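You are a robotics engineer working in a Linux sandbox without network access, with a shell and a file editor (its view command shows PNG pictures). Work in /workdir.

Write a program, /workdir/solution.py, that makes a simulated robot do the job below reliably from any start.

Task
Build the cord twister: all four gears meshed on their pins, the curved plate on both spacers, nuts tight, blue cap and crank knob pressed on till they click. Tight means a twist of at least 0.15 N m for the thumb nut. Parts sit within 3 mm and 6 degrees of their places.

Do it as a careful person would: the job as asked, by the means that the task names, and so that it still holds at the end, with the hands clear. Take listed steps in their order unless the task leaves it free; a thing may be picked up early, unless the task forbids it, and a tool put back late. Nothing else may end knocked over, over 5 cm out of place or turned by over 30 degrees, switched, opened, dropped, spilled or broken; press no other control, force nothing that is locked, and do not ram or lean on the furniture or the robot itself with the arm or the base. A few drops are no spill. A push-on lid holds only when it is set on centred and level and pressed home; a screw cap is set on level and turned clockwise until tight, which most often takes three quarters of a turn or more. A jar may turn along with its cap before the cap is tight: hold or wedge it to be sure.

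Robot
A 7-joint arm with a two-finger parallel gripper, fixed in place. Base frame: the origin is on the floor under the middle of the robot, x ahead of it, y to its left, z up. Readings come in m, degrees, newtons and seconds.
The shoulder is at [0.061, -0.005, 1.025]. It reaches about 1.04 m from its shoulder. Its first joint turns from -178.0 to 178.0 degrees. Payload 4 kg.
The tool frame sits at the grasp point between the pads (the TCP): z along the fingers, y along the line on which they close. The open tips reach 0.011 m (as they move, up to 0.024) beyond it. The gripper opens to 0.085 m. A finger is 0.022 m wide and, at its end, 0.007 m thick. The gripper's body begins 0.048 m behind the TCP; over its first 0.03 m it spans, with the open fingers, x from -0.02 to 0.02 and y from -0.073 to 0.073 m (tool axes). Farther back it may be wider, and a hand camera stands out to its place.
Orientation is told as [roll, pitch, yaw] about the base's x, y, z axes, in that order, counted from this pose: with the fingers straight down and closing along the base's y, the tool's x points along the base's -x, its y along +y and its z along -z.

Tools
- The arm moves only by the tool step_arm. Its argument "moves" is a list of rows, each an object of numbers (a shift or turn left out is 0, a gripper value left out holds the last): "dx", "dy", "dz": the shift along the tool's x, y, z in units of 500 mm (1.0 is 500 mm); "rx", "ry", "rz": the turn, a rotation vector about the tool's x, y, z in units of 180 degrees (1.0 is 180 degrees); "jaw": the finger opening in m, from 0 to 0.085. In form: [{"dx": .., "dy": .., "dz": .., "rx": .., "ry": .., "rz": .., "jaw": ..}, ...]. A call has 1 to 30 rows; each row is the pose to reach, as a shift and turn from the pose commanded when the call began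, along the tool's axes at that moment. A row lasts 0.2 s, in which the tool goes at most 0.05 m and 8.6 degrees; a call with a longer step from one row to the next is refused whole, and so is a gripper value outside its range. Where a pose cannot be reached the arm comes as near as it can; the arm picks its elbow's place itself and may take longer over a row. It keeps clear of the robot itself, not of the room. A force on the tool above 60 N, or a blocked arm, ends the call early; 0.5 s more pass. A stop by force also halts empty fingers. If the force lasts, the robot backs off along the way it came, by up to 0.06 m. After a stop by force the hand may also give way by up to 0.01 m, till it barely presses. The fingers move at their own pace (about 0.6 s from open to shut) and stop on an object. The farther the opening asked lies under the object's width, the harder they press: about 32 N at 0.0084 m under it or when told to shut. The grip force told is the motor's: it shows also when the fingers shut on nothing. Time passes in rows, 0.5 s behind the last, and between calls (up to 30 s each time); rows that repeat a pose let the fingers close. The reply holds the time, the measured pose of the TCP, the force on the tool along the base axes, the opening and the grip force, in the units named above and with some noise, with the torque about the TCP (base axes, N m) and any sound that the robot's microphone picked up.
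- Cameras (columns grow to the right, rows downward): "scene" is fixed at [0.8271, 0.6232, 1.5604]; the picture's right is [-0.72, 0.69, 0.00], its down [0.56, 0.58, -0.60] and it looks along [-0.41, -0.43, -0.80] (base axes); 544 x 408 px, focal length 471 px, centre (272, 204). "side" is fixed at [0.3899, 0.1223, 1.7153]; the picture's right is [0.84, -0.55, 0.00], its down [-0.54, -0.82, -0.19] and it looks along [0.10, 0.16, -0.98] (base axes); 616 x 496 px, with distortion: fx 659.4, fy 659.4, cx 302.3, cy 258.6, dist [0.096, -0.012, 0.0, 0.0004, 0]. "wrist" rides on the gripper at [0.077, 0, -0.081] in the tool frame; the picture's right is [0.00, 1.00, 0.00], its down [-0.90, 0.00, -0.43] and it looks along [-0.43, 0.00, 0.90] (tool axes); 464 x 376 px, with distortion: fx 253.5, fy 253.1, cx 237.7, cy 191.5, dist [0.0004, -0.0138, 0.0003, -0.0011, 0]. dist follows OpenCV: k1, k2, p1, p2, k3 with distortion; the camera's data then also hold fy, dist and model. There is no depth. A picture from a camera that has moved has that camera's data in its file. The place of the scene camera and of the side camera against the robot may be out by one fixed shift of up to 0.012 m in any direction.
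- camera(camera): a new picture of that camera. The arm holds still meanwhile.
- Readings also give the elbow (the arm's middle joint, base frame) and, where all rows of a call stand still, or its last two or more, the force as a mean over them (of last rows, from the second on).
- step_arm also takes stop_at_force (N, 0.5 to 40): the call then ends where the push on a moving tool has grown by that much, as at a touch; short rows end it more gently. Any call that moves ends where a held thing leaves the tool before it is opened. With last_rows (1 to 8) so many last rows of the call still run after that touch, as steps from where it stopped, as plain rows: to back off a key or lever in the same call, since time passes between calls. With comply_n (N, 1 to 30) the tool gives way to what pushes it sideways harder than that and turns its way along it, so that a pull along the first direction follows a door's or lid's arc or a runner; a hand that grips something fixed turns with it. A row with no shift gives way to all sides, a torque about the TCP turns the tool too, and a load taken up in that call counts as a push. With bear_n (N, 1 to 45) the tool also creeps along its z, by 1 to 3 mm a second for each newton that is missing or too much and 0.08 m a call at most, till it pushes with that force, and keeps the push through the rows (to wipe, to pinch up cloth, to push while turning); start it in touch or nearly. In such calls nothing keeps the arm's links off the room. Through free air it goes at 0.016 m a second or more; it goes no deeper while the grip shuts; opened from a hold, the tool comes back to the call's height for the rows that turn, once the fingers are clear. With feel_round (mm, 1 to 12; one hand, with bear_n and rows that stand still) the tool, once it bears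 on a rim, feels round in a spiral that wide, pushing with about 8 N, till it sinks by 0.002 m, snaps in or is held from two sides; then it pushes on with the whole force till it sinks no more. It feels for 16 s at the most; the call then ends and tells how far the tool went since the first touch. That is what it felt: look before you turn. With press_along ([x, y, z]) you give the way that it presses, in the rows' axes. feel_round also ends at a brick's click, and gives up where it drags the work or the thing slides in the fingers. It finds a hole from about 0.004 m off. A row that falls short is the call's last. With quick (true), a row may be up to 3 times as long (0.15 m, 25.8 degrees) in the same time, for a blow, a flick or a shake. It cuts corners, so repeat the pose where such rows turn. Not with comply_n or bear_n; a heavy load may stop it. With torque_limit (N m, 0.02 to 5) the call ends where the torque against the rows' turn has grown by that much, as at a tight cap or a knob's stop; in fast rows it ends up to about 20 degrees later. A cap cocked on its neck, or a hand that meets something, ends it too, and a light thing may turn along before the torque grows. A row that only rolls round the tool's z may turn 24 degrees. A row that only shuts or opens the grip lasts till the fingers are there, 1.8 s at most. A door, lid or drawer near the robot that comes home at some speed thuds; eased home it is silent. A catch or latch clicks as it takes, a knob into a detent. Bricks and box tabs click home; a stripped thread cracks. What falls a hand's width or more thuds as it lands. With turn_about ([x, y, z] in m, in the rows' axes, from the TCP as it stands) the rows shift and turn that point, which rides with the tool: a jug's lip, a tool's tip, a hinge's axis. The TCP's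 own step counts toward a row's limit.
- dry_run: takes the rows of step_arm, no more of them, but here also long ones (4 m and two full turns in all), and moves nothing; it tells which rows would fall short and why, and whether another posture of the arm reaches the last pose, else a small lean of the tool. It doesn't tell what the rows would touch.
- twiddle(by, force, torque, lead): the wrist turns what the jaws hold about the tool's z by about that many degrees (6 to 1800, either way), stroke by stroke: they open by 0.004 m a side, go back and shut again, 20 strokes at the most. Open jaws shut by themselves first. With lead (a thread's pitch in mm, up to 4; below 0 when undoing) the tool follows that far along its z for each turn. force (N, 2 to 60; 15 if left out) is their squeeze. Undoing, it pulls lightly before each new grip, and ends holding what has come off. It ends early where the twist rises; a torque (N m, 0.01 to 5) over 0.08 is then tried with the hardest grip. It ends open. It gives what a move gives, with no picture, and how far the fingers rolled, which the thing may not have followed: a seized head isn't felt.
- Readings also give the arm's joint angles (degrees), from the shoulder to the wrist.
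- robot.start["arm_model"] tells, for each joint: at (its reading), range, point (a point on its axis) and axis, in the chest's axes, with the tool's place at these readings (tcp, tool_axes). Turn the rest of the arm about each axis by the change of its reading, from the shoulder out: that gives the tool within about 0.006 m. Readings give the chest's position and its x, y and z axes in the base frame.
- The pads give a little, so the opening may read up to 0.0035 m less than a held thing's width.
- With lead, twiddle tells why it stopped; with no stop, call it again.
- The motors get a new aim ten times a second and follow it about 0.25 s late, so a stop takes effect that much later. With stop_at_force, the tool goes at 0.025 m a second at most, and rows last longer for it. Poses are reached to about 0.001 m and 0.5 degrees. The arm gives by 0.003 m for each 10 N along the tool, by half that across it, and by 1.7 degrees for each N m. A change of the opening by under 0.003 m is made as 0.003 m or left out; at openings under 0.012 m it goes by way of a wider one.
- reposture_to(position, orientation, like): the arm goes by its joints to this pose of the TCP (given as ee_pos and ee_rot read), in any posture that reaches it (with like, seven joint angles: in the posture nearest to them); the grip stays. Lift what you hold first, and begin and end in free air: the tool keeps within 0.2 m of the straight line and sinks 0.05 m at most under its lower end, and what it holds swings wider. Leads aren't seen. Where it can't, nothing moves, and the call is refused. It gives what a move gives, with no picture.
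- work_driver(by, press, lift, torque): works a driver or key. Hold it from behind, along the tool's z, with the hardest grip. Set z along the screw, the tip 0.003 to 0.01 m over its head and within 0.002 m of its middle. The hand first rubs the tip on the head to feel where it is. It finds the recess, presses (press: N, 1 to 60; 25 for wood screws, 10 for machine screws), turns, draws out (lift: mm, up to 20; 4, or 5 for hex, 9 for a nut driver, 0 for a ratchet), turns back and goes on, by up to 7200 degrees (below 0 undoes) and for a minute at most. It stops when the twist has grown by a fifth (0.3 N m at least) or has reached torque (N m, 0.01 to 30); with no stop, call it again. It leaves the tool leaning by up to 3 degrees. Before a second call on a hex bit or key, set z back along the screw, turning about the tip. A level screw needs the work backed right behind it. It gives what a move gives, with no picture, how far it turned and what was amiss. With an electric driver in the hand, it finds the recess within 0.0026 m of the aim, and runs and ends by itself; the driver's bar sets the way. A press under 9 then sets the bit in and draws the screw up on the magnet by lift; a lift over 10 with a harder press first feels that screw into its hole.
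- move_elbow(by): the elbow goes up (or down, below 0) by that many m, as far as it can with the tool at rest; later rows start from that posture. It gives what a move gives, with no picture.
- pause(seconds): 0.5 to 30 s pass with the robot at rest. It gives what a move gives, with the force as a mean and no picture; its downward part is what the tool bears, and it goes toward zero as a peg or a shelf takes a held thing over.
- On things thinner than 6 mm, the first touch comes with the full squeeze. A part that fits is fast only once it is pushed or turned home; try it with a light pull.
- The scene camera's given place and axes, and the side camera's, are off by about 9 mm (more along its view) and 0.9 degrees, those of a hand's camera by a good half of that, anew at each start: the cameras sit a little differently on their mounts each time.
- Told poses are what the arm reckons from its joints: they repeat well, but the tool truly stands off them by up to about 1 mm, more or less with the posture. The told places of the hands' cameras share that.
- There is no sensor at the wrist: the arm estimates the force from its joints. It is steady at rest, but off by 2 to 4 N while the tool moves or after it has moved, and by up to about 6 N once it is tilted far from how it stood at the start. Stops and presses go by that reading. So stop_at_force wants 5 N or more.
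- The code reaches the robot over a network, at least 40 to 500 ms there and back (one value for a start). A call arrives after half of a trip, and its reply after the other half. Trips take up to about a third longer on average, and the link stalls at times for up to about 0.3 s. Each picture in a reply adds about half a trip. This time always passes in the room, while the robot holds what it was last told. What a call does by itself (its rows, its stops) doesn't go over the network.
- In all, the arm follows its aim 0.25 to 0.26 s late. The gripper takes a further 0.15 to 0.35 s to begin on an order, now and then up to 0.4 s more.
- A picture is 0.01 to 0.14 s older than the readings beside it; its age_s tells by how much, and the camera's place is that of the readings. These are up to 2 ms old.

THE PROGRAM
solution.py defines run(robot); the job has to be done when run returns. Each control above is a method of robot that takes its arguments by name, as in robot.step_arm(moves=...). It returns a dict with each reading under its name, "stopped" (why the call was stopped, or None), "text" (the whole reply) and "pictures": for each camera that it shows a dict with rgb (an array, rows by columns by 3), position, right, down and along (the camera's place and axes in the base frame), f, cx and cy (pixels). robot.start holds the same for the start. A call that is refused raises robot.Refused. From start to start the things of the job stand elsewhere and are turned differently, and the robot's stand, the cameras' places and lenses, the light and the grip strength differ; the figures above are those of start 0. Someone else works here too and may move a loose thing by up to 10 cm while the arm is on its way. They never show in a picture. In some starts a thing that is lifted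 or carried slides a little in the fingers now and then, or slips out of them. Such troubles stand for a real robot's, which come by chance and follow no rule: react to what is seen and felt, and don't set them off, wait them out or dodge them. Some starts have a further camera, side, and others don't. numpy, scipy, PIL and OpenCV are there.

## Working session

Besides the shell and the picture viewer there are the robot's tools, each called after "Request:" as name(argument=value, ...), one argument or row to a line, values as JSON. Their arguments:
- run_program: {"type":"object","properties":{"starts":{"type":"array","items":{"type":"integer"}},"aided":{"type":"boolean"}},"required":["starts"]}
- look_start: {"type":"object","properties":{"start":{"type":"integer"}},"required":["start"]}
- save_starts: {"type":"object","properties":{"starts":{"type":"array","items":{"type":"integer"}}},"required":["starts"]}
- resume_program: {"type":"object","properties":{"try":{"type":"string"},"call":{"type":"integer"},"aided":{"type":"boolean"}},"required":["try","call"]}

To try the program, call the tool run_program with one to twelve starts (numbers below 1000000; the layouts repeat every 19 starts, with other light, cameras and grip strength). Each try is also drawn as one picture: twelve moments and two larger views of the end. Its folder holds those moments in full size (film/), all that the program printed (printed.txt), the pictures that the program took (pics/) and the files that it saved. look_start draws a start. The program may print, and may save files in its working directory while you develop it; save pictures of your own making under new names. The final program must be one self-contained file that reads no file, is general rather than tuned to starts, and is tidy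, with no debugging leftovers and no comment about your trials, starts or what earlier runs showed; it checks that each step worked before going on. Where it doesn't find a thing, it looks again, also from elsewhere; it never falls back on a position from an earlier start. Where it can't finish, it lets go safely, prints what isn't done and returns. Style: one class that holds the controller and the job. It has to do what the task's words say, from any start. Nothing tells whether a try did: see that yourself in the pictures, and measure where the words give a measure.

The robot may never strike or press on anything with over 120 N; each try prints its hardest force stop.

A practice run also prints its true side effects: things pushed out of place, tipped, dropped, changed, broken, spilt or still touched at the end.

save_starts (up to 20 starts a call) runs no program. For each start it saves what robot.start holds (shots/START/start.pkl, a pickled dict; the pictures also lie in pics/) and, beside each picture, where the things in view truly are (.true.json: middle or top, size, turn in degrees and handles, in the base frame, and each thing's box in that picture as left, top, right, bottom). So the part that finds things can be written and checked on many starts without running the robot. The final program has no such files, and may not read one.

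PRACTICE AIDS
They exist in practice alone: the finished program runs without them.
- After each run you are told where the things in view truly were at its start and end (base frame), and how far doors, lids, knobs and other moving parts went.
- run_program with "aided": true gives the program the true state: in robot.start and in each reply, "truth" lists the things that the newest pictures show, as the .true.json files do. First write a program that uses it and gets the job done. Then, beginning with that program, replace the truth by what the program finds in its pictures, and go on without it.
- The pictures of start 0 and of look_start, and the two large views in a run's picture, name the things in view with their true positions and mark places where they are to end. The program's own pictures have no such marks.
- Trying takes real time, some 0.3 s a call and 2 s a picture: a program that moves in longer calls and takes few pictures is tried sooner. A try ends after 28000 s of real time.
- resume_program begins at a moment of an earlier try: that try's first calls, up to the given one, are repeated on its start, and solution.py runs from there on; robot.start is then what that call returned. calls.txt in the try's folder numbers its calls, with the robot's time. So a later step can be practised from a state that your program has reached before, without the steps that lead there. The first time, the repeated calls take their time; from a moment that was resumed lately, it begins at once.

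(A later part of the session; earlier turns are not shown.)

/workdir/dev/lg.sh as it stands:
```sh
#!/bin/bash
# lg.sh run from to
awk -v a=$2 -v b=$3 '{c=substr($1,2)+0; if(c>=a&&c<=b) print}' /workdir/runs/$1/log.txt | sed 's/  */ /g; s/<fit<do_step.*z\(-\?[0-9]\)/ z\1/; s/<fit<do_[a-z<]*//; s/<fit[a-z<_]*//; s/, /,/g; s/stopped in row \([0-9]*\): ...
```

View /workdir/v/a.png

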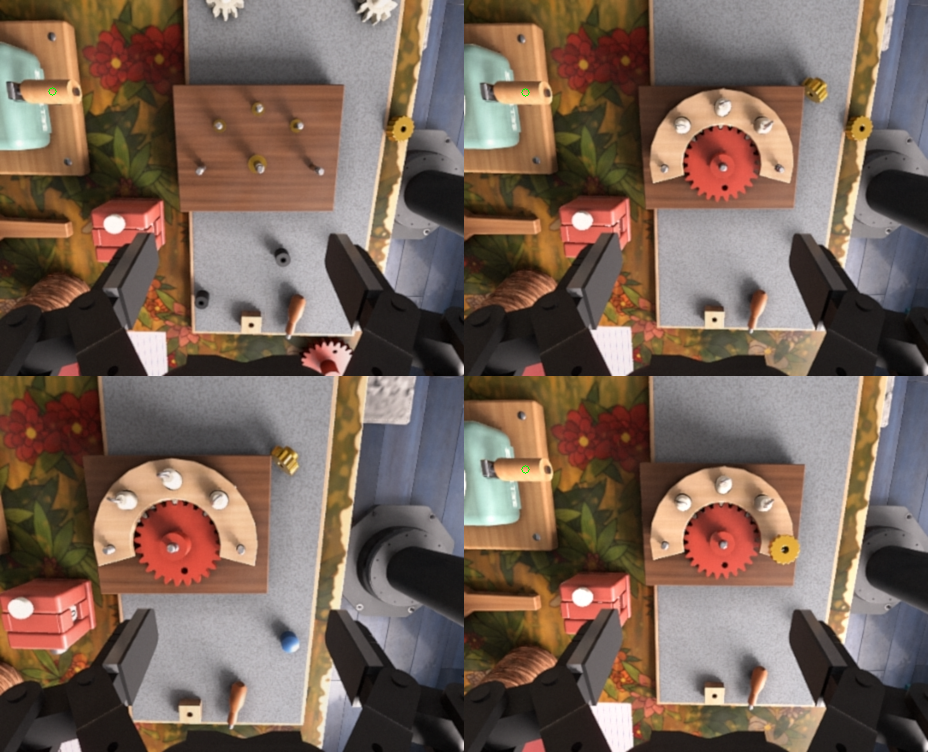

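```bash
cd /workdir; export OMP_NUM_THREADS=1; dev/lg.sh 030_start353 540 790 170 | grep -v "sweep<\|REFIT\|SEEN" | head -120
```

```text
c543 t832 STOCK cap:71/75@440,347 knob:56/79@405,469 nut:25/39@452,488 knob:35/22@453,520 nut:26/28@649,103
c544 t849 . travel<close_views z67.7 F [-1.6,0.2,-1.4] w85.1 q [76,55,37,78,6,37,-72] 
c546 t851 . close_views<height_on_pin z69.3 F [-1.0,-0.3,-2.4] w85.1 q [78,52,40,88,8,30,-73] 
c548 t852 . close_views<height_on_pin z69.2 F [-0.5,0.6,-2.7] w85.1 q [78,48,41,97,9,23,-72] 
c550 t854 . travel<close_views z82.5 F [-1.4,0.1,-3.1] w85.1 q [79,47,41,97,9,25,-71] 
c551 t857 . travel<close_views z81.1 F [-0.4,0.2,-1.9] w85.1 q [53,37,-4,90,6,39,-9] 
c552 t858 . travel<close_views z58.7 F [0.2,-0.2,-0.3] w85.1 q [53,40,-4,90,6,37,-10] 
c554 t859 . close_views<locate z57.1 F [0.8,-0.3,-0.8] w85.1 q [47,39,-5,91,6,36,-4] 
c556 t861 . close_views<locate z57.6 F [0.3,-0.3,0.1] w85.1 q [41,40,-7,91,6,36,0] 
c557 t861 LOCATE p176 thumb nut 0.39 merit 0.65 err [-102.1 176.4 -50.5] tilt 0/0
c558 t867 . travel<close_views z60.7 F [-0.6,0.4,-1.0] w85.1 q [16,36,3,98,-1,33,-4] 
c560 t868 . close_views<locate z60.3 F [0.8,-1.0,0.2] w85.1 q [10,36,1,98,-1,33,1] 
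c562 t870 . close_views<locate z60.1 F [1.2,-0.8,0.1] w85.1 q [4,36,0,98,-2,33,7] 
c563 t870 LOCATE p179 thumb nut 0.19 merit 0.55 err [ 112.9 -239.1 -60. ] tilt 90/0
c563 t870 #### RECOVER 2
c564 t875 . rise<recover<recover z81.6 F [0.9,0.3,-1.1] w85.1 q [4,34,0,97,-2,36,7] 
c565 t877 . travel<sweep z119.8 F [0.1,-0.8,-0.4] w85.1 q [16,58,21,40,-8,70,-49] 
c590 t895 STOCK knob:64/80@405,469 cap:70/71@440,346 nut:31/37@451,488
c591 t912 . travel<close_views z66.3 F [-1.7,-0.1,-2.0] w85.1 q [73,53,30,78,16,37,-80] 
c592 t913 . travel<close_views z69.0 F [-1.7,-0.7,-2.1] w85.1 q [74,53,31,78,17,38,-80] 
c594 t915 . close_views<height_on_pin z68.4 F [-1.8,0.8,-1.2] w85.1 q [74,50,33,88,18,31,-81] 
c596 t916 . close_views<height_on_pin z68.7 F [-0.9,2.0,-2.8] w85.1 q [75,46,35,97,20,24,-81] 
c598 t918 . travel<close_views z72.9 F [-1.8,-0.8,-3.1] w85.1 q [75,46,35,97,20,25,-81] 
c599 t921 . travel<close_views z71.5 F [0.6,-0.9,0.9] w85.1 q [48,39,-12,90,14,39,-16] 
c600 t922 . travel<close_views z57.3 F [0.3,-1.3,0.8] w85.1 q [48,40,-12,91,14,37,-16] 
c602 t923 . close_views<locate z59.7 F [0.8,-0.7,-0.1] w85.1 q [42,40,-13,91,14,37,-11] 
c604 t924 . close_views<locate z58.6 F [-0.3,-0.1,0.0] w85.1 q [37,40,-14,91,14,37,-6] 
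c605 t924 LOCATE p198 thumb nut 0.37 merit 0.69 err [-102. 176.4 -51. ] tilt 0/0
c605 t924 #### RECOVER 3
c606 t929 . rise<recover<recover z81.2 F [0.6,-0.4,-1.4] w85.1 q [36,38,-15,89,13,41,-5] 
c607 t932 . travel<sweep z165.7 F [-1.0,-0.1,-1.0] w85.1 q [15,60,14,30,-1,66,-55] 
c608 t934 . travel<sweep z164.0 F [-1.9,0.0,-1.9] w85.1 q [15,59,14,33,-1,64,-55] 
c637 t956 STOCK cap:72/74@440,346 knob:59/82@405,469 nut:33/40@452,488 knob:36/27@454,521 nut:27/35@581,149 nut:25/33@394,353 nut:28/27@632,100
c638 t979 . travel<close_views z68.6 F [-1.6,0.3,-0.7] w85.1 q [70,52,24,78,25,39,-85] 
c640 t980 . close_views<height_on_pin z69.9 F [-1.0,-0.2,-1.7] w85.1 q [71,48,27,88,27,33,-87] 
c642 t982 . close_views<height_on_pin z69.5 F [-0.6,0.5,-1.0] w85.1 q [72,45,30,97,29,26,-89] 
c644 t984 . travel<close_views z81.9 F [-2.1,0.0,-2.5] w85.1 q [72,44,29,96,29,28,-87] 
c645 t986 . travel<close_views z81.2 F [2.1,-0.8,1.5] w85.1 q [45,39,-17,89,18,41,-19] 
c646 t987 . travel<close_views z58.5 F [0.5,-0.3,0.6] w85.1 q [46,41,-16,91,19,38,-20] 
c648 t989 . close_views<locate z59.0 F [-0.3,-0.9,-1.8] w85.1 q [40,41,-17,91,18,38,-15] 
c650 t991 . close_views<locate z58.6 F [0.4,0.9,0.1] w85.1 q [34,41,-18,90,18,38,-9] 
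c651 t991 LOCATE p219 thumb nut 0.40 merit 0.74 err [-101.9 176.4 -50.8] tilt 0/0
c652 t996 . travel<close_views z55.6 F [0.0,-0.3,-0.4] w85.1 q [14,33,-10,107,13,28,-17] 
c654 t998 . close_views<locate z54.9 F [1.5,-0.1,-1.3] w85.1 q [8,32,-11,108,13,27,-12] 
c656 t999 . close_views<locate z55.5 F [0.0,1.9,1.2] w85.1 q [1,33,-12,107,13,28,-5] 
c657 t999 LOCATE p222 thumb nut 0.33 merit 0.64 err [ 32.6 -158.6 -67.6] tilt 90/0
c658 t1006 . travel<close_views z54.2 F [0.2,-0.2,-0.2] w85.1 q [43,27,-12,119,19,22,-25] 
c659 t1007 . travel<close_views z54.0 F [1.5,-0.7,-0.7] w85.1 q [44,27,-12,119,19,22,-25] 
c661 t1009 . close_views<locate z54.1 F [0.5,-0.5,-0.1] w85.1 q [35,27,-15,120,19,21,-18] 
c663 t1010 . close_views<locate z54.9 F [0.9,0.8,0.2] w85.1 q [25,27,-17,120,18,22,-10] 
c664 t1010 LOCATE p225 thumb nut 0.39 merit 0.59 err [-169.3 42.3 -57.5] tilt 88/0
c665 t1016 . travel<close_views z61.5 F [-0.4,0.6,-1.3] w85.1 q [9,36,-9,98,12,33,-15] 
c667 t1017 . close_views<locate z59.9 F [0.9,-0.5,0.6] w85.1 q [3,36,-10,99,11,32,-10] 
c669 t1019 . close_views<locate z60.2 F [0.4,0.5,0.3] w85.1 q [-3,36,-12,99,11,33,-3] 
c670 t1019 LOCATE p228 thumb nut 0.17 merit 0.57 err [ 106.7 -233.3 -54.9] tilt 90/0
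c670 t1019 #### RECOVER 4
c671 t1023 . rise<recover<recover z81.6 F [-0.4,-1.2,-2.1] w85.1 q [-3,34,-12,97,10,36,-3] 
c672 t1025 . travel<sweep z139.7 F [-0.6,-1.1,-0.7] w85.1 q [17,56,10,42,3,63,-59] 
c673 t1026 . travel<sweep z142.0 F [-1.8,0.8,-2.4] w85.1 q [17,56,10,42,3,63,-58] 
c698 t1044 STOCK cap:73/84@440,346 knob:58/76@405,469 nut:40/39@452,488 knob:29/39@710,504 nut:25/31@606,115
c699 t1067 . travel<close_views z68.9 F [-1.5,-0.7,-2.6] w85.1 q [68,51,20,77,29,40,-88] 
c701 t1069 . close_views<height_on_pin z69.5 F [-1.1,0.8,-2.8] w85.1 q [69,47,22,88,33,34,-93] 
c703 t1070 . close_views<height_on_pin z68.2 F [-1.4,0.3,-2.1] w85.1 q [70,44,25,97,36,27,-95] 
c705 t1072 . travel<close_views z82.4 F [-1.5,-0.2,-2.2] w85.1 q [69,43,25,97,36,29,-93] 
c706 t1075 . travel<close_views z81.1 F [1.0,-0.5,0.8] w85.1 q [43,39,-21,89,22,42,-22] 
c707 t1076 . travel<close_views z58.3 F [0.2,-0.2,0.7] w85.1 q [44,41,-20,90,23,39,-23] 
c709 t1078 . close_views<locate z58.1 F [-0.1,0.3,-0.1] w85.1 q [38,41,-20,91,22,38,-18] 
c711 t1079 . close_views<locate z57.8 F [0.3,-0.3,0.1] w85.1 q [32,42,-22,90,22,38,-12] 
c712 t1079 LOCATE p247 thumb nut 0.41 merit 0.80 err [-101.8 176.2 -50.8] tilt 0/0
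c713 t1086 . travel<close_views z56.5 F [0.2,-0.5,-0.7] w85.1 q [9,35,-12,103,16,32,-19] 
c714 t1088 . travel<close_views z56.1 F [-1.0,-0.2,-2.2] w85.1 q [9,34,-12,104,16,30,-20] 
c716 t1089 . close_views<locate z55.5 F [-0.4,-1.3,-0.9] w85.1 q [2,34,-14,104,16,30,-13] 
c718 t1090 . close_views<locate z56.1 F [0.8,0.1,-0.8] w85.1 q [-4,35,-15,104,15,30,-8] 
c719 t1090 LOCATE p250 thumb nut 0.13 merit 0.57 err [ 54.8 -198.8 -51.4] tilt 100/0
c719 t1090 #### RECOVER 5
c720 t1095 . rise<recover<recover z81.2 F [0.1,-2.0,-1.0] w85.1 q [-4,32,-16,102,14,34,-7] 
c721 t1097 . travel<sweep z119.5 F [-0.6,-0.4,-1.9] w85.1 q [11,58,3,39,7,71,-55] 
c746 t1117 STOCK cap:72/76@440,346 knob:62/79@405,469 nut:41/35@452,488 knob:44/27@934,243 knob:37/32@877,315 nut:27/40@929,185 nut:28/31@818,339 nut:28/27@911,199
c747 t1146 . travel<close_views z66.5 F [-1.6,-1.4,-0.2] w85.1 q [65,51,14,77,36,42,-93] 
c748 t1148 . travel<close_views z69.6 F [-2.4,0.7,-3.0] w85.1 q [65,51,14,77,36,42,-93] 
c750 t1149 . close_views<height_on_pin z68.7 F [-0.1,-1.5,-2.4] w85.1 q [66,47,17,88,39,35,-97] 
c752 t1150 . close_views<height_on_pin z69.3 F [-1.4,-0.1,-1.7] w85.1 q [66,44,20,96,42,30,-99] 
c754 t1152 . travel<close_views z72.0 F [-1.7,-0.7,-2.4] w85.1 q [66,43,20,96,41,30,-98] 
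c755 t1155 . travel<close_views z72.3 F [1.4,-0.6,-1.1] w85.1 q [41,41,-25,90,27,41,-26] 
c756 t1156 . travel<close_views z57.2 F [0.6,-0.7,0.8] w85.1 q [41,42,-24,90,27,40,-26] 
c758 t1158 . close_views<locate z57.4 F [0.5,0.6,-1.3] w85.1 q [34,43,-26,91,29,40,-23] 
c760 t1159 . close_views<locate z57.4 F [0.7,0.2,0.3] w85.1 q [29,43,-28,90,28,40,-17] 
c761 t1159 LOCATE p269 thumb nut 0.38 merit 0.78 err [-102. 176.4 -51. ] tilt 0/0
c762 t1163 . travel<close_views z81.6 F [0.7,-0.3,-0.6] w85.1 q [28,41,-29,89,27,43,-16] 
c763 t1167 . travel<close_views z83.4 F [0.6,-2.2,-2.5] w85.1 q [11,68,-19,30,22,59,-10] 
c764 t1168 . travel<close_views z41.8 F [-0.1,-0.7,-1.2] w85.1 q [11,70,-18,33,22,54,-11] 
c766 t1170 . close_views<locate z41.5 F [0.7,-0.2,-1.0] w85.1 q [7,69,-19,35,21,53,-7] 
c768 t1171 . close_views<locate z41.4 F [-0.5,0.2,-0.9] w85.1 q [3,70,-20,34,21,53,-3] 
c769 t1171 LOCATE p272 thumb nut 0.15 merit 0.68 err [ 388.9 -132.1 -55. ] tilt 77/0
c770 t1176 . travel<close_views z52.7 F [-0.3,0.6,-1.7] w85.1 q [3,69,-20,33,20,54,-3] 
c771 t1179 . travel<close_views z55.5 F [-0.4,-0.9,-0.7] w85.1 q [23,69,-20,28,21,71,-9] 
c773 t1180 . close_views<locate z54.4 F [-0.6,-0.1,-0.3] w85.1 q [19,69,-21,28,21,71,-5] 
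c775 t1182 . close_views<locate z55.2 F [0.8,-1.9,0.3] w85.1 q [15,69,-21,29,20,70,-2] 
c776 t1182 LOCATE p275 thumb nut 0.25 merit 0.60 err [281.4 39.2 -53.4] tilt 74/0
c777 t1187 . travel<close_views z52.2 F [0.2,-1.5,-0.6] w85.1 q [13,71,-18,26,20,63,-9] 
c778 t1188 . travel<close_views z48.6 F [-0.8,-1.1,-0.2] w85.1 q [13,71,-18,27,20,62,-9] 
c780 t1189 . close_views<locate z51.2 F [0.8,-0.3,-1.5] w85.1 q [9,71,-19,27,20,62,-5] 
c782 t1191 . close_views<locate z48.1 F [-0.4,2.0,-0.6] w85.1 q [5,71,-19,27,19,62,-1] 
c783 t1191 LOCATE p278 thumb nut 0.14 merit 0.56 err [ 367.3 -111. -54.4] tilt 81/0
c783 t1191 #### RECOVER 6
c784 t1196 . rise<recover<recover z82.8 F [-0.6,0.5,-1.7] w85.1 q [6,70,-19,23,18,67,0] 
c785 t1198 . travel<sweep z163.2 F [-0.1,-1.2,-1.6] w85.1 q [10,60,-8,30,20,67,-62] 
```

```bash
cd /workdir; ls; ls src dev; wc -l src/*; diff -r src /tmp/src_030 && echo same
```

```text
__pycache__
dev
mont.py
pics
runs
shots
solution.py
src
start0
tr.py
v
dev:
c1.py
c2.py
c3.py
c4.py
c5.py
c6.py
cal_0.npz
cal_1.npz
cal_10.npz
cal_11.npz
cal_12.npz
cal_13.npz
cal_14.npz
cal_15.npz
cal_16.npz
cal_17.npz
cal_18.npz
cal_2.npz
cal_3.npz
cal_4.npz
cal_5.npz
cal_6.npz
cal_7.npz
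cal_8.npz
cal_9.npz
chk.py
col_0.npz
col_1.npz
col_10.npz
col_11.npz
col_12.npz
col_13.npz
col_14.npz
col_15.npz
col_16.npz
col_17.npz
col_18.npz
col_2.npz
col_3.npz
col_4.npz
col_5.npz
col_6.npz
col_7.npz
col_8.npz
col_9.npz
core0.py
crop1.py
d1.py
d2.py
d3.py
det_0.pkl
det_1.pkl
det_10.pkl
det_11.pkl
det_12.pkl
det_13.pkl
det_14.pkl
det_15.pkl
det_16.pkl
det_17.pkl
det_18.pkl
det_2.pkl
det_3.pkl
det_4.pkl
det_5.pkl
det_6.pkl
det_7.pkl
det_8.pkl
det_9.pkl
ed.py
exp_knob.py
fake.py
final_024.py
fk1.py
g1.py
g2.py
g3.py
g4.py
g5.py
g6.py
g7.py
g8.py
g9.py
h1.py
h2.py
h3.py
h3s.py
hl.sh
holds.pkl
k1.py
k2.py
k3.py
k4.py
k5.py
k6.py
lg.sh
lib.py
loc_011_start1.pkl
loc_011_start12.pkl
loc_011_start3.pkl
loc_011_start5.pkl
loc_012_start114.pkl
loc_012_start122.pkl
loc_012_start123.pkl
loc_012_start125.pkl
loc_012_start127.pkl
m1.py
m2.py
m3.py
map_0.npz
map_1.npz
map_10.npz
map_11.npz
map_12.npz
map_13.npz
map_14.npz
map_15.npz
map_16.npz
map_17.npz
map_18.npz
map_2.npz
map_3.npz
map_4.npz
map_5.npz
map_6.npz
map_7.npz
map_8.npz
map_9.npz
mk.sh
o1.py
p1.py
p2.py
p3.py
p4.py
p5.py
p6.py
p7.py
pv.py
s1.py
s2.py
s3.py
scene_012_start114_100.pkl
scene_012_start114_168.pkl
scene_012_start115_132.pkl
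scene_012_start122_121.pkl
scene_012_start122_157.pkl
scene_012_start123_117.pkl
scene_013_start0_20.pkl
scene_013_start114_20.pkl
scene_013_start122_20.pkl
scene_013_start122_37.pkl
scene_013_start133_20.pkl
scene_013_start141_20.pkl
scene_013_start141_37.pkl
scene_013_start152_20.pkl
scene_013_start152_36.pkl
scene_013_start160_20.pkl
scene_013_start160_37.pkl
scene_013_start8_20.pkl
scene_013_start8_37.pkl
scene_015_start152_20.pkl
scene_015_start152_36.pkl
scene_015_start152_52.pkl
scene_015_start152_68.pkl
sheet.py
t1.py
t10.py
t11.py
t2.py
t3.py
t4.py
t5.py
t6.py
t7.py
t8.py
t9.py
u1.py
u10.py
u11.py
u12.py
u13.py
u14.py
u2.py
u3.py
u4.py
u5.py
u6.py
u7.py
u8.py
u9.py
w1.py
w2.py
w3.py
wrap.py
x0.npy
x1.npy
x_005_start1.npy
x_005_start13.npy
x_005_start15.npy
x_005_start17.npy
x_005_start18.npy
x_005_start5.npy

src:
a_geom.py
b_shape.py
c_vision.py
d_kit.py
e_search.py
f_hand.py
g_board.py
h_relief.py
i_spots.py
j_plan.py
x_job.py
    96 src/a_geom.py
   136 src/b_shape.py
   120 src/c_vision.py
   127 src/d_kit.py
   144 src/e_search.py
   133 src/f_hand.py
    36 src/g_board.py
   191 src/h_relief.py
   200 src/i_spots.py
   354 src/j_plan.py
   884 src/x_job.py
  2421 total
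same
```

```bash
cd /workdir; cat src/x_job.py | sed -n 1,520p
```

```text
# ---------------------------------------------------------------- the controller and the job

ENTRY = {RED_GEAR.name: 36.6, HOOK_GEAR.name: 15.4, SPACER.name: 30, PLATE.name: 33,
         NUT.name: 10, CAP.name: 8, KNOB.name: 9}
FASTENED = (NUT.name, CAP.name, KNOB.name)
NUT_TORQUE = 0.25
ATTEMPTS = 9
SURE = 2.0


class TwisterBuilder:
    """Moves the arm, keeps track of the parts and builds the twister.

    A step that goes wrong raises RuntimeError; the builder then frees its hand, looks at the
    table anew and tries that step again.
    """

    def __init__(self, robot):
        self.robot, self.troubles = robot, (RuntimeError, ValueError, cv2.error, robot.Refused)
        joints = robot.start["arm_model"]["point"]
        self.shoulder = (np.array(robot.start["chest position"])
                         + np.r_[joints[0][:2], joints[1][2]] @ np.array(robot.start["chest axes"]))
        self.mount, self.offsets, self.table = MOUNT, [], frame()
        self.white = np.full((MAP_SIZE[0], 3), 170, np.float32)
        self.board = self.base = self.heights = self.held = None
        self.loose, self.fitted, self.phase = [], [], -90.0
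        self.todo = [Record(kind=part_kind, slot=slot, failures=0)
                     for part_kind in KINDS for slot in range(part_kind.count)]
        self.attempt, self.clicked = 0, False
        self.read(robot.start)

    # ------------------------------------------------------------ moving

    def read(self, reply):
        self.reply, self.opening = reply, reply["grip_width"]
        axes = Rotation.from_euler("xyz", reply["ee_rot"], degrees=True).as_matrix() @ TOOL_DOWN
        self.tcp = frame(reply["ee_pos"], axes)
        self.clicked |= any(line.startswith("heard") and ("snap" in line or "click" in line)
                            for line in reply["text"].splitlines())
        if self.held and (self.opening < 0.4 * self.held.width or "left the tool" in reply["text"]):
            name, self.held = self.held.kind.name, None
            raise RuntimeError(f"the {name} slipped out of the fingers")

    def follow(self, poses, jaw=None, **options):
        rows = [row(inverse(self.tcp) @ pose) for pose in poses]
        if jaw is not None:
            rows[0]["jaw"] = float(np.clip(jaw, 0, WIDEST))
        self.read(self.robot.step_arm(moves=rows, **options))

    def shift(self, *steps, **options):
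        """Rows that shift the tool's aim by so many millimetres along the base's axes."""
        self.follow([shifted(self.tcp, np.array(step) * MM) for step in steps], **options)

    def set_jaw(self, opening):
        self.follow([self.tcp], opening)

    def miss(self, goal):
        """How far the tool is from a pose; a degree counts as a millimetre."""
        error = inverse(goal) @ self.tcp
        return max(np.linalg.norm(error[:3, 3]), np.linalg.norm(turn_vector(error)) * MM)

    def go(self, goal, jaw=None, stride=45 * MM, settle=0, **options):
        """Goes straight to a pose.  Tells whether nothing stopped the tool."""
        for _ in range(5):
            poses = route(self.tcp, goal, self.shoulder, stride) + [goal] * settle
            self.follow(poses[:24], jaw, **options)
            if self.reply["stopped"] or len(poses) <= 24:
                break
        return not self.reply["stopped"]

    def go_freely(self, goal, jaw=None, **options):
        if not self.go(goal, jaw, **options):
            raise RuntimeError("the hand was stopped on its way")

    def swing_to(self, goal, like):
        """Goes to a pose in a posture like the given one.  Tells whether the arm found a way."""
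        angles = Rotation.from_matrix(goal[:3, :3] @ TOOL_DOWN).as_euler("xyz", degrees=True)
        try:
            self.read(self.robot.reposture_to(position=goal[:3, 3].tolist(),
                                              orientation=angles.tolist(), like=like.tolist()))
        except self.robot.Refused:
            return False
        return True

    def reposture(self, goal, like=None):
        """Goes to a pose by the joints; a part of the way first, where the swing is too wide."""
        like = postures(goal[None], self.shoulder)[1][0] if like is None else like
        for _ in range(4):
            if self.swing_to(goal, like):
                return
            joints, points = np.array(self.reply["joint angles"]), self.outline(self.opening)
            for share in (0.5, 0.35, 0.2):
                between = joints + share * (like - joints)
                halt = self.raised(pose_at(between, self.shoulder), points, 0.17)
                if self.swing_to(halt, between):
                    break
        self.go_freely(goal)

    def outline(self, opening):
        """Points on the hand and on what it holds, in the tool's frame."""
        held = [apply(self.held.hold, self.held.kind.skin[::5])] if self.held else []
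        return np.vstack([finger_points(self.opening), finger_points(opening), BULK, *held])

    def raised(self, pose, points, height):
        """The pose, lifted until these points of the hand are so high over the table."""
        lowest = apply(pose, points)[:, 2].min() - self.table[2, 3]
        return shifted(pose, max(height - lowest, 0) * UP)

    def travel(self, goal, jaw=None):
        """Goes up, across and down to a pose in free air; by the joints where rows would
        strain the wrist."""
        points, room = self.outline(self.opening if jaw is None else jaw), self.room()
        strain, joints = postures(np.array([self.tcp] + route(self.tcp, goal, self.shoulder)),
                                  self.shoulder)
        wrist = np.r_[[self.reply["joint angles"]], joints][:, 4:]
        by_joints = (np.abs(np.diff(wrist, axis=0)).max() > 75 or strain[1:].max() > 2
                     or wrist[:, 1].min() < 0 < wrist[:, 1].max())
        lowest, margin = (0.17, 0.07) if by_joints else (0.07, 0.02)
        for height in np.arange(lowest, 0.25, 0.01):
            up, over = (self.raised(pose, points, height) for pose in (self.tcp, goal))
            path = np.array([up] + route(up, over, self.shoulder, 12 * MM))
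            if headroom(path, points, room.to_map, room.wide)[0].min() > margin:
                break
        if self.miss(up) > 3 * MM:
            self.go_freely(up)
        if by_joints:
            self.reposture(over, joints[-1])
        if not by_joints or jaw is not None:
            self.go_freely(over, jaw)
        if self.miss(goal) > 2 * MM:
            self.go_freely(goal, stride=30 * MM)
        if self.miss(goal) > 8 * MM:
            raise RuntimeError("the arm couldn't get there")

    def rise(self, height):
        """Lifts the hand straight up, till all of it is so high over the table."""
        self.go(self.raised(self.tcp, self.outline(self.opening), height), stride=30 * MM)

    # ------------------------------------------------------------ looking

    def look(self):
        view = make_view(self.robot.camera(camera="wrist")["pictures"]["wrist"])
        view.opening = self.opening
        self.offsets.append((view.told @ inverse(MOUNT))[:3, 3] - self.tcp[:3, 3])
        return self.aligned(view)

    def aligned(self, view):
        """The view with its place, its blind spots and its white as they are known by now."""
        view.hand = shifted(view.told @ inverse(MOUNT), -np.median(self.offsets, 0))
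        view.pose = view.hand @ self.mount
        view.white = self.white[cells_of(apply(inverse(self.table) @ view.pose, 0.2 * UP))[1]]
        view.cover = np.float32(np.where(finger_mask(view, self.mount, view.opening, 2), 0, 9))
        return view

    def along_board(self):
        """The easier of the two yaws that put the hand's x along the board."""
        yaw, easy = heading(self.table[:3, 0]), heading(self.table[:3, 3] - self.shoulder) + 180
        return easy + wrap(yaw - easy, 180)

    def sweep(self, across=0.04, distance=0.28, count=13):
        """Pictures from a row of places along the board."""
        views = []
        for x in 0.06 * (count // 2 - np.arange(count)):
            goal = viewpoint(apply(self.table, [x, across, 0]), distance, self.along_board(), 12,
                             self.shoulder)
            if views or self.heights is None:
                self.go_freely(goal, WIDEST)
            else:
                self.travel(goal, WIDEST)
            views.append(self.look())
        return views

    def board_guesses(self):
        """Where the board may be, by the fixed cameras first and then by looking round."""
        views = [make_view(picture) for picture in self.robot.start["pictures"].values()]
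        guesses = [spot_board(view, self.shoulder) for view in views]
        yield from (pose for pose, score in sorted(guesses, key=lambda g: -g[1]) if score > 0.25)
        for bearing in (40, 0, -40, 80, -80):
            goal = viewpoint(self.shoulder + 0.55 * direction(bearing) - 0.25 * UP, 0.45,
                             bearing + 180, 12, self.shoulder)
            self.reposture(goal)
            pose, score = spot_board(self.look(), self.shoulder)
            if score > 0.25:
                yield pose

    def find_the_work(self):
        for self.table in self.board_guesses():
            try:
                return self.first_survey()
            except self.troubles as trouble:
                print(f"looking for the base: {trouble}")
        raise RuntimeError("the twister's base wasn't found")

    def first_survey(self):
        """Finds the table's height, the base, the parts, and the camera's place on the hand."""
        goal = viewpoint(apply(self.table, [-0.035, 0, 0]), 0.34, self.along_board(), 12,
                         self.shoulder)
        self.reposture(goal)
        pair = [self.look()]
        self.go_freely(shifted(goal, 0.07 * self.table[:3, 0]), WIDEST)
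        pair.append(self.look())
        points = stereo_points(*pair, self.table[2, 3] - 0.08, self.table[2, 3] + 0.13)
        if len(points) < 1000:
            raise RuntimeError("no table is to be seen here")
        self.table[2, 3] = table_level(points)
        views = self.sweep()
        base, score = find_base(self.measure(views[3:10]), self.table)
        if score < 0.5 or not self.calibrate(pair + views, base):
            raise RuntimeError("it isn't to be seen here")
        views = [self.aligned(view) for view in views]
        self.table[2, 3] = self.base[2, 3] - BASE_HEIGHT - BOARD_HEIGHT
        self.board = find_board(views, self.measure(views), self.table)
        if np.linalg.norm((self.board - self.table)[:2, 3]) > 0.03:
            self.table = self.board
            views = self.sweep()
        self.heights = self.measure(views)
        self.take_stock(views)

    def calibrate(self, views, base):
        easy = heading(base[:3, 3] - self.shoulder) + 180
        aside = np.copysign(80, wrap(self.along_board() - easy))
        turned = []
        for yaw, lean in ((aside, -12), (0, 0), (-aside, 25), (-aside, -12)):
            target = base[:3, 3] + (0.03 if lean <= 0 else 0) * direction(easy + yaw)
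            self.go_freely(viewpoint(target, 0.19, easy + yaw, lean, self.shoulder))
            turned.append(self.look())
        corners = apply(base, np.c_[box_outline(*BASE_SIZE), np.zeros(4)])
        alike = [view for view in map(self.aligned, views)
                 if in_sight(view, project(view, corners)).all()]
        if not alike:
            return False
        mount, base, share = calibrate(alike, [self.aligned(view) for view in turned], base)
        if share > 0.3:
            self.mount, self.base = mount, base
        return share > 0.3

    def measure(self, views):
        return merged_heights([stereo_map(a, b, self.table) for a, b in zip(views, views[1:])])

    def survey(self):
        """Looks at the whole table anew; later attempts look from elsewhere."""
        rows = (0.07, 0.31, 15), (0.04, 0.28, 13), (-0.03, 0.25, 13)
        views = self.sweep(*rows[self.attempt % 3])
        self.heights = self.measure(views)
        self.find_base_again(views)
        if self.fitted:
            self.find_crank_hole(best_views(views, self.base[:3, 3]))
        self.take_stock(views)

    def find_base_again(self, views):
        if self.refit(best_views(views, self.base[:3, 3])):
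            return
        on_board = within(self.board, BOARD_SIZE, apply(self.table, MAP_GRID), 0.03)
        filled = (self.heights > BOARD_HEIGHT + BASE_HEIGHT - 7 * MM) & on_board
        pose, _ = find_rectangle(filled, BASE_SIZE, range(0, 180, 2))
        if pose is not None:
            pose = shifted(self.table @ pose, (BOARD_HEIGHT + BASE_HEIGHT) * UP)
            flipped = pose[:3, 0] @ self.base[:3, 0] < 0
            if self.refit(best_views(views, pose[:3, 3]), pose @ spin(180 * flipped), 4):
                return
        raise RuntimeError("the twister's base isn't to be seen")

    def find_crank_hole(self, views):
        """Tells the red gear's turn anew by its crank hole, for its teeth all look alike."""
        views = [covered(view, self.built()[2:]) for view in views]
        phases = self.phase + np.linspace(0, 360, RED_GEAR.teeth, endpoint=False)
        shades = [hole_shade(views, self.base @ seat_of(RED_GEAR, 0, phase), CRANK_HOLE)
                  for phase in phases]
        if max(shades) > shades[0] + 0.4:
            self.phase = wrap(phases[np.argmax(shades)])

    def take_stock(self, views):
        """Lists what may be the parts that are still to be fitted, the likeliest first.  Later
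        attempts try more spots and care less for colour."""
        ground, points = self.ground(), apply(self.table, MAP_GRID)
        measured = np.nan_to_num(self.heights)
        level = np.clip(measured - MM, ground + 7 * MM, ground + 25 * MM)
        colours = median_map(colours_at(views, points + level[..., None] * UP))
        felt = (within(self.board, BOARD_SIZE, points, -0.01)
                & (np.abs(measured - BOARD_HEIGHT) < 3 * MM))
        self.white = felt_colours(colours, felt)
        views = [self.aligned(view) for view in views]
        built = relief_of(self.table, self.built(), ground)
        rise = measured - np.where(built > BOARD_HEIGHT + MM, cv2.dilate(built, disc(1)), built)
        outside = (np.abs(apply(inverse(self.board), points)[..., :2]) - BOARD_SIZE / 2).max(-1)
        doubt = np.clip((outside - 0.09) * 8, 0, 0.4)
        found, site = [], self.site()
        for part_kind in sorted(KINDS, key=lambda other: -other.radius):
            wanted = self.wanted(part_kind)
            alike = likeness(colours, self.white, part_kind)
            if part_kind is KNOB:
                soft = cv2.GaussianBlur(np.nan_to_num(colours), (0, 0), 1.2)
                alike = np.fmax(alike, likeness(soft, self.white, KNOB))
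            alike = alike ** (3 / (3 + self.attempt))
            count = wanted + 3 + self.attempt if wanted else 0
            doubt += relief_of(self.table, [part for part in found if part.merit > 1.25]) > 0
            for merit, spot, rotation in likely_spots(part_kind, alike, rise, doubt, count):
                seeing = best_views(views, apply(self.table, spot + 0.01 * UP))
                if merit > 0.15 and len(seeing) > 1:
                    part = identify(seeing, part_kind, spot, self.table[:3, :3] @ rotation,
                                    site, 12 * MM)
                    part.merit = merit + part.score
                    found.append(part)
        self.loose = []
        for part in sorted(found, key=lambda part: -part.merit):
            taken = self.is_fitted(part) or any(overlap(part, other) for other in self.loose)
            if part.merit > 0.55 and not taken:
                self.loose.append(part)

    def close_views(self, point, lean=12):
        """Three pictures of a point from near by, which also renew the heights round it."""
        easy = heading(point - self.shoulder) + 180
        room = make_room(self.table, self.relief(), self.shoulder, 5)
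        fingers = finger_points(WIDEST) + 15 * MM * UP
        choices = []
        for distance, yaw in product((0.17, 0.21, 0.26), (0, 45, -45, 90, -90)):
            middle = viewpoint(point, distance, easy + yaw, lean, self.shoulder)
            poses = np.array([middle @ frame([0, y * MM, 0]) for y in range(-45, 46, 15)])
            choices.append((hand_cost(poses, fingers, room).max() + 10 * distance + abs(yaw) / 200,
                            -distance, poses[::3]))
        views = []
        for pose in min(choices, key=lambda choice: choice[:2])[2]:
            if views:
                self.go_freely(pose)
            else:
                self.travel(pose, WIDEST)
            views.append(self.look())
        layers = [stereo_map(a, b, self.table) for a, b in zip(views, views[1:])]
        near = np.linalg.norm((apply(self.table, MAP_GRID) - point)[..., :2], axis=2) < 0.09
        self.heights = np.where(near, merged_heights(layers + [self.heights]), self.heights)
        return views

    def refit(self, views, base=None, slack=1):
        """Fits the base and the red gear's turn to the views.  Tells whether the base is there."""
        base = self.base if base is None else base
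        parts = self.built(base)[1:]
        held = [[Record(kind=self.held.kind, pose=view.hand @ self.held.hold)] if self.held else []
                for view in views]
        bare = [covered(view, parts + extra) for view, extra in zip(views, held)]
        geared = [covered(view, parts[1:] + extra) for view, extra in zip(views, held) if parts]

        def layout(x):
            placed = nudged(base, x)
            gear = placed @ seat_of(RED_GEAR, 0, self.phase + x[6])
            return ([(view, BASE_SOLIDS, inverse(view.pose) @ placed) for view in bare]
                    + [(view, RED_GEAR.solids, inverse(view.pose) @ gear) for view in geared])

        sag = 4 if self.held and lean_of(self.tcp) > 40 else 1
        sigma = [1.5 * slack, 1.5 * slack, 0.3 * sag, 0.1 * sag, 0.1 * sag, slack, 5]
        reaches = (12, 10, 8, 6, 5, 3.5, 2.5, 2, 1.5, 1.5)[0 if slack > 1 else 4:]
        values, shares = fit_edges(layout, np.zeros(7), sigma, reaches) if views else (0, [np.nan])
        for start in values + np.outer((-5, 5), np.eye(7)[6]) if geared else ():
            other = fit_edges(layout, start, sigma, reaches[-3:])
            if np.nansum(other[1]) > np.nansum(shares) + 0.06 * len(views):
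                values, shares = other
        self.last_shares = shares
        if np.isnan(shares).all() or np.nanmean(shares) < 0.36:
            return False
        self.base, self.phase = nudged(base, values), self.phase + values[6]
        return True

    # ------------------------------------------------------------ what is where

    def wanted(self, part_kind):
        return part_kind.count - sum(part.kind is part_kind for part in self.fitted)

    def seat(self, part):
        return self.base @ seat_of(part.kind, part.slot, self.phase)

    def built(self, base=None):
        """The base's pins and the parts on them."""
        base = self.base if base is None else base
        return [Record(kind=PINS, pose=base)] + [
            Record(kind=part.kind, pose=base @ seat_of(part.kind, part.slot, self.phase))
            for part in self.fitted]

    def is_fitted(self, part):
        """Whether a find is just one of the parts that are on their pins already."""
        return any(other.kind is part.kind and overlap(part, other) for other in self.built())

    def likely(self, part_kind):
        return [part for part in self.loose if part.kind is part_kind][:self.wanted(part_kind)]

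    def is_on_base(self, part):
        return within(self.base, BASE_SIZE, apply(part.pose, part.kind.core)).mean() > 0.2

    def ground(self):
        return ground_of(self.table, self.board, self.base)

    def site(self):
        return Record(table=self.table, heights=self.heights,
                      ground=relief_of(self.table, self.built()[1:], self.ground()))

    def relief(self, without=None, least=0.0):
        """The heights of all that stands on the table, but for one part and for unknown things
        lower than least; on the base, any part would stand out farther than a gear's blur."""
        parts = self.built() + sum(map(self.likely, KINDS), [])
        parts = [part for part in parts if part is not without]
        others = relief_of(self.table, parts, self.ground())
        known = relief_of(self.table, [without] if without else [], others)
        clutter = clutter_of(self.heights, known)
        least = np.maximum(least, (self.ground() + 12 * MM) * (self.ground() > BASE_HEIGHT))
        return np.maximum(others, clutter * (clutter > least))

    def room(self, without=None):
        return make_room(self.table, self.relief(without), self.shoulder)

    def forget(self, part):
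        """Takes a part off the list and off the map; whatever it rested on stays."""
        self.loose = [other for other in self.loose if other is not part]
        under = cv2.dilate(relief_of(self.table, [part]), disc(3))
        bottom = float(apply(inverse(self.table) @ part.pose, part.kind.skin)[:, 2].min())
        self.heights = np.where((under > 0) & (self.heights < under + 6 * MM),
                                np.fmin(self.heights, np.maximum(self.ground(), bottom)),
                                self.heights)

    def note(self, part):
        """Puts a part that is known for sure at the head of the list."""
        part.merit = SURE
        self.loose = [part] + [other for other in self.loose
                               if other is not part and not overlap(part, other)]

    # ------------------------------------------------------------ taking and setting down

    def locate(self, part):
        """Looks closely at a part and renews its pose.  Tells whether it is there."""
        middle = apply(part.pose, part.kind.middle)
        views = self.close_views(middle)
        spot, site = apply(inverse(self.table), middle), self.site()
        found = identify(views, part.kind, spot, part.pose[:3, :3], site, 10 * MM)
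        found = polished(views, found, site)
        if found.score < 0.6:
            wider = identify(views, part.kind, spot, part.pose[:3, :3], site, 24 * MM)
            found = max(found, wider, key=lambda fit: fit.score)
        self.last_found = found, views
        least = max(0.54 - 0.04 * self.attempt - 0.06 * (part.merit >= SURE), 0.42)
        there = found.score > least and not self.is_fitted(found)
        if there:
            part.pose = found.pose
            self.note(part)
        return there

    def plan_for(self, part, slot):
        """The next move of a part: to its seat, to the felt, or out of a tight spot.  Failing
        these, the fingers may go closer to things and feel their way, or at last nudge it.
        A plate that lies on the base may catch a hook, so it goes by way of the felt."""
        room, place = self.room(part), self.base @ seat_of(part.kind, slot, self.phase)
        spots = free_spots(self.table, self.board, room.bare, part.kind)
        risk = 10 * (part.kind is PLATE and self.is_on_base(part))
        move = plan_move(part, place, room, spots, risk)
        if not move or move.way == "stage" and move.cost > 5:
            move = plan_drag(part, room, self.heights) or move
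        snug = make_room(self.table, self.relief(part, 14 * MM), self.shoulder, 0)
        move = move or plan_move(part, place, snug, spots, risk)
        return move or (plan_nudge(part, room, self.heights) if self.attempt > 1 else None)

    def choose(self, part_kind, slot):
        """Finds a part of this kind that can be moved, and how; first one that is in the way."""
        unfound = self.wanted(part_kind)
        parts = [part for part in self.loose if part.kind is part_kind]
        parts[:unfound] = sorted(parts[:unfound], key=lambda part: not self.is_on_base(part))
        for part in parts:
            if not unfound or not is_among(part, self.loose):
                continue
            if not self.locate(part):
                self.loose = [other for other in self.loose if other is not part]
                if part.merit > 1:
                    raise RuntimeError(f"the {part_kind.name} isn't where it was")
                continue
            unfound -= 1
            move = self.plan_for(part, slot)
            if move:
                part.pose = move.start
                return part, move
        raise RuntimeError(f"no {part_kind.name} was found that can be taken")

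    def last_look_at(self, part):
        """The part's pose as the hand sees it from where it is, unless something hides it."""
        middle = apply(inverse(self.table) @ part.pose, part.kind.middle)
        others = Record(skin=relief_points(self.relief(part), middle, middle[2] + 12 * MM))
        view = covered(self.look(), [Record(kind=others, pose=self.table)])
        core = apply(inverse(view.pose) @ part.pose, part.kind.core)
        self.last_pre = view, part.pose, -1
        if in_sight(view, pixels(view, core), core[:, 2]).mean() < 0.5:
            return part.pose
        spinning = 3 if part.kind.teeth or tilt_of(part.pose) > 10 or part.kind is PLATE else 0.01
        pose, score = refine_pose([view], part.kind, part.pose, (2, 2, 0.2, 0.01, 0.01, spinning),
                                  (5, 3.5, 2.5, 2, 1.5, 1.5), part.kind.rough)
        self.last_pre = view, pose, score
        if score < 0.35:
            raise RuntimeError(f"the {part.kind.name} is no longer there")
        return pose

    def reach_for(self, part, move):
        """Brings the opened fingers down to a part; lengthwise, where teeth may overhang them.
        Returns the pose that was aimed at."""
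        opening = move.width + move.gap
        points, room = self.outline(opening), self.room()
        hover = part.pose @ move.grasp @ frame(-40 * MM * UP)
        clearance, = headroom(hover[None], points, room.to_map, room.loose)
        self.travel(shifted(hover, max(15 * MM - clearance[0], 12 * MM) * UP), opening)
        goal = self.last_look_at(part) @ move.grasp
        clearance, = headroom(goal[None], finger_points(move.width, 2), room.to_map, room.tight)
        back = -1.5 * goal[:3, 2] if is_toppled(part) else UP
        self.go_freely(shifted(goal, np.clip(5 * MM - clearance[0], 15 * MM, 45 * MM) * back),
                       stride=15 * MM, settle=1)
        self.go(goal, stride=10 * MM, settle=1, stop_at_force=8)
        self.last_miss = inverse(goal) @ self.tcp
        if self.miss(goal) > 3 * MM:
            raise RuntimeError(f"the fingers met something beside the {part.kind.name}")
        return goal

    def drag(self, part, move):
        self.reach_for(part, move)
        step = (move.target - move.start)[:3, 3] / MM
        self.shift(*np.outer(np.clip(np.arange(-5, 22) / 20, 0, 1), step), bear_n=6)
        self.go(shifted(self.tcp, 30 * MM * UP), stride=8 * MM)
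        self.forget(part)
```

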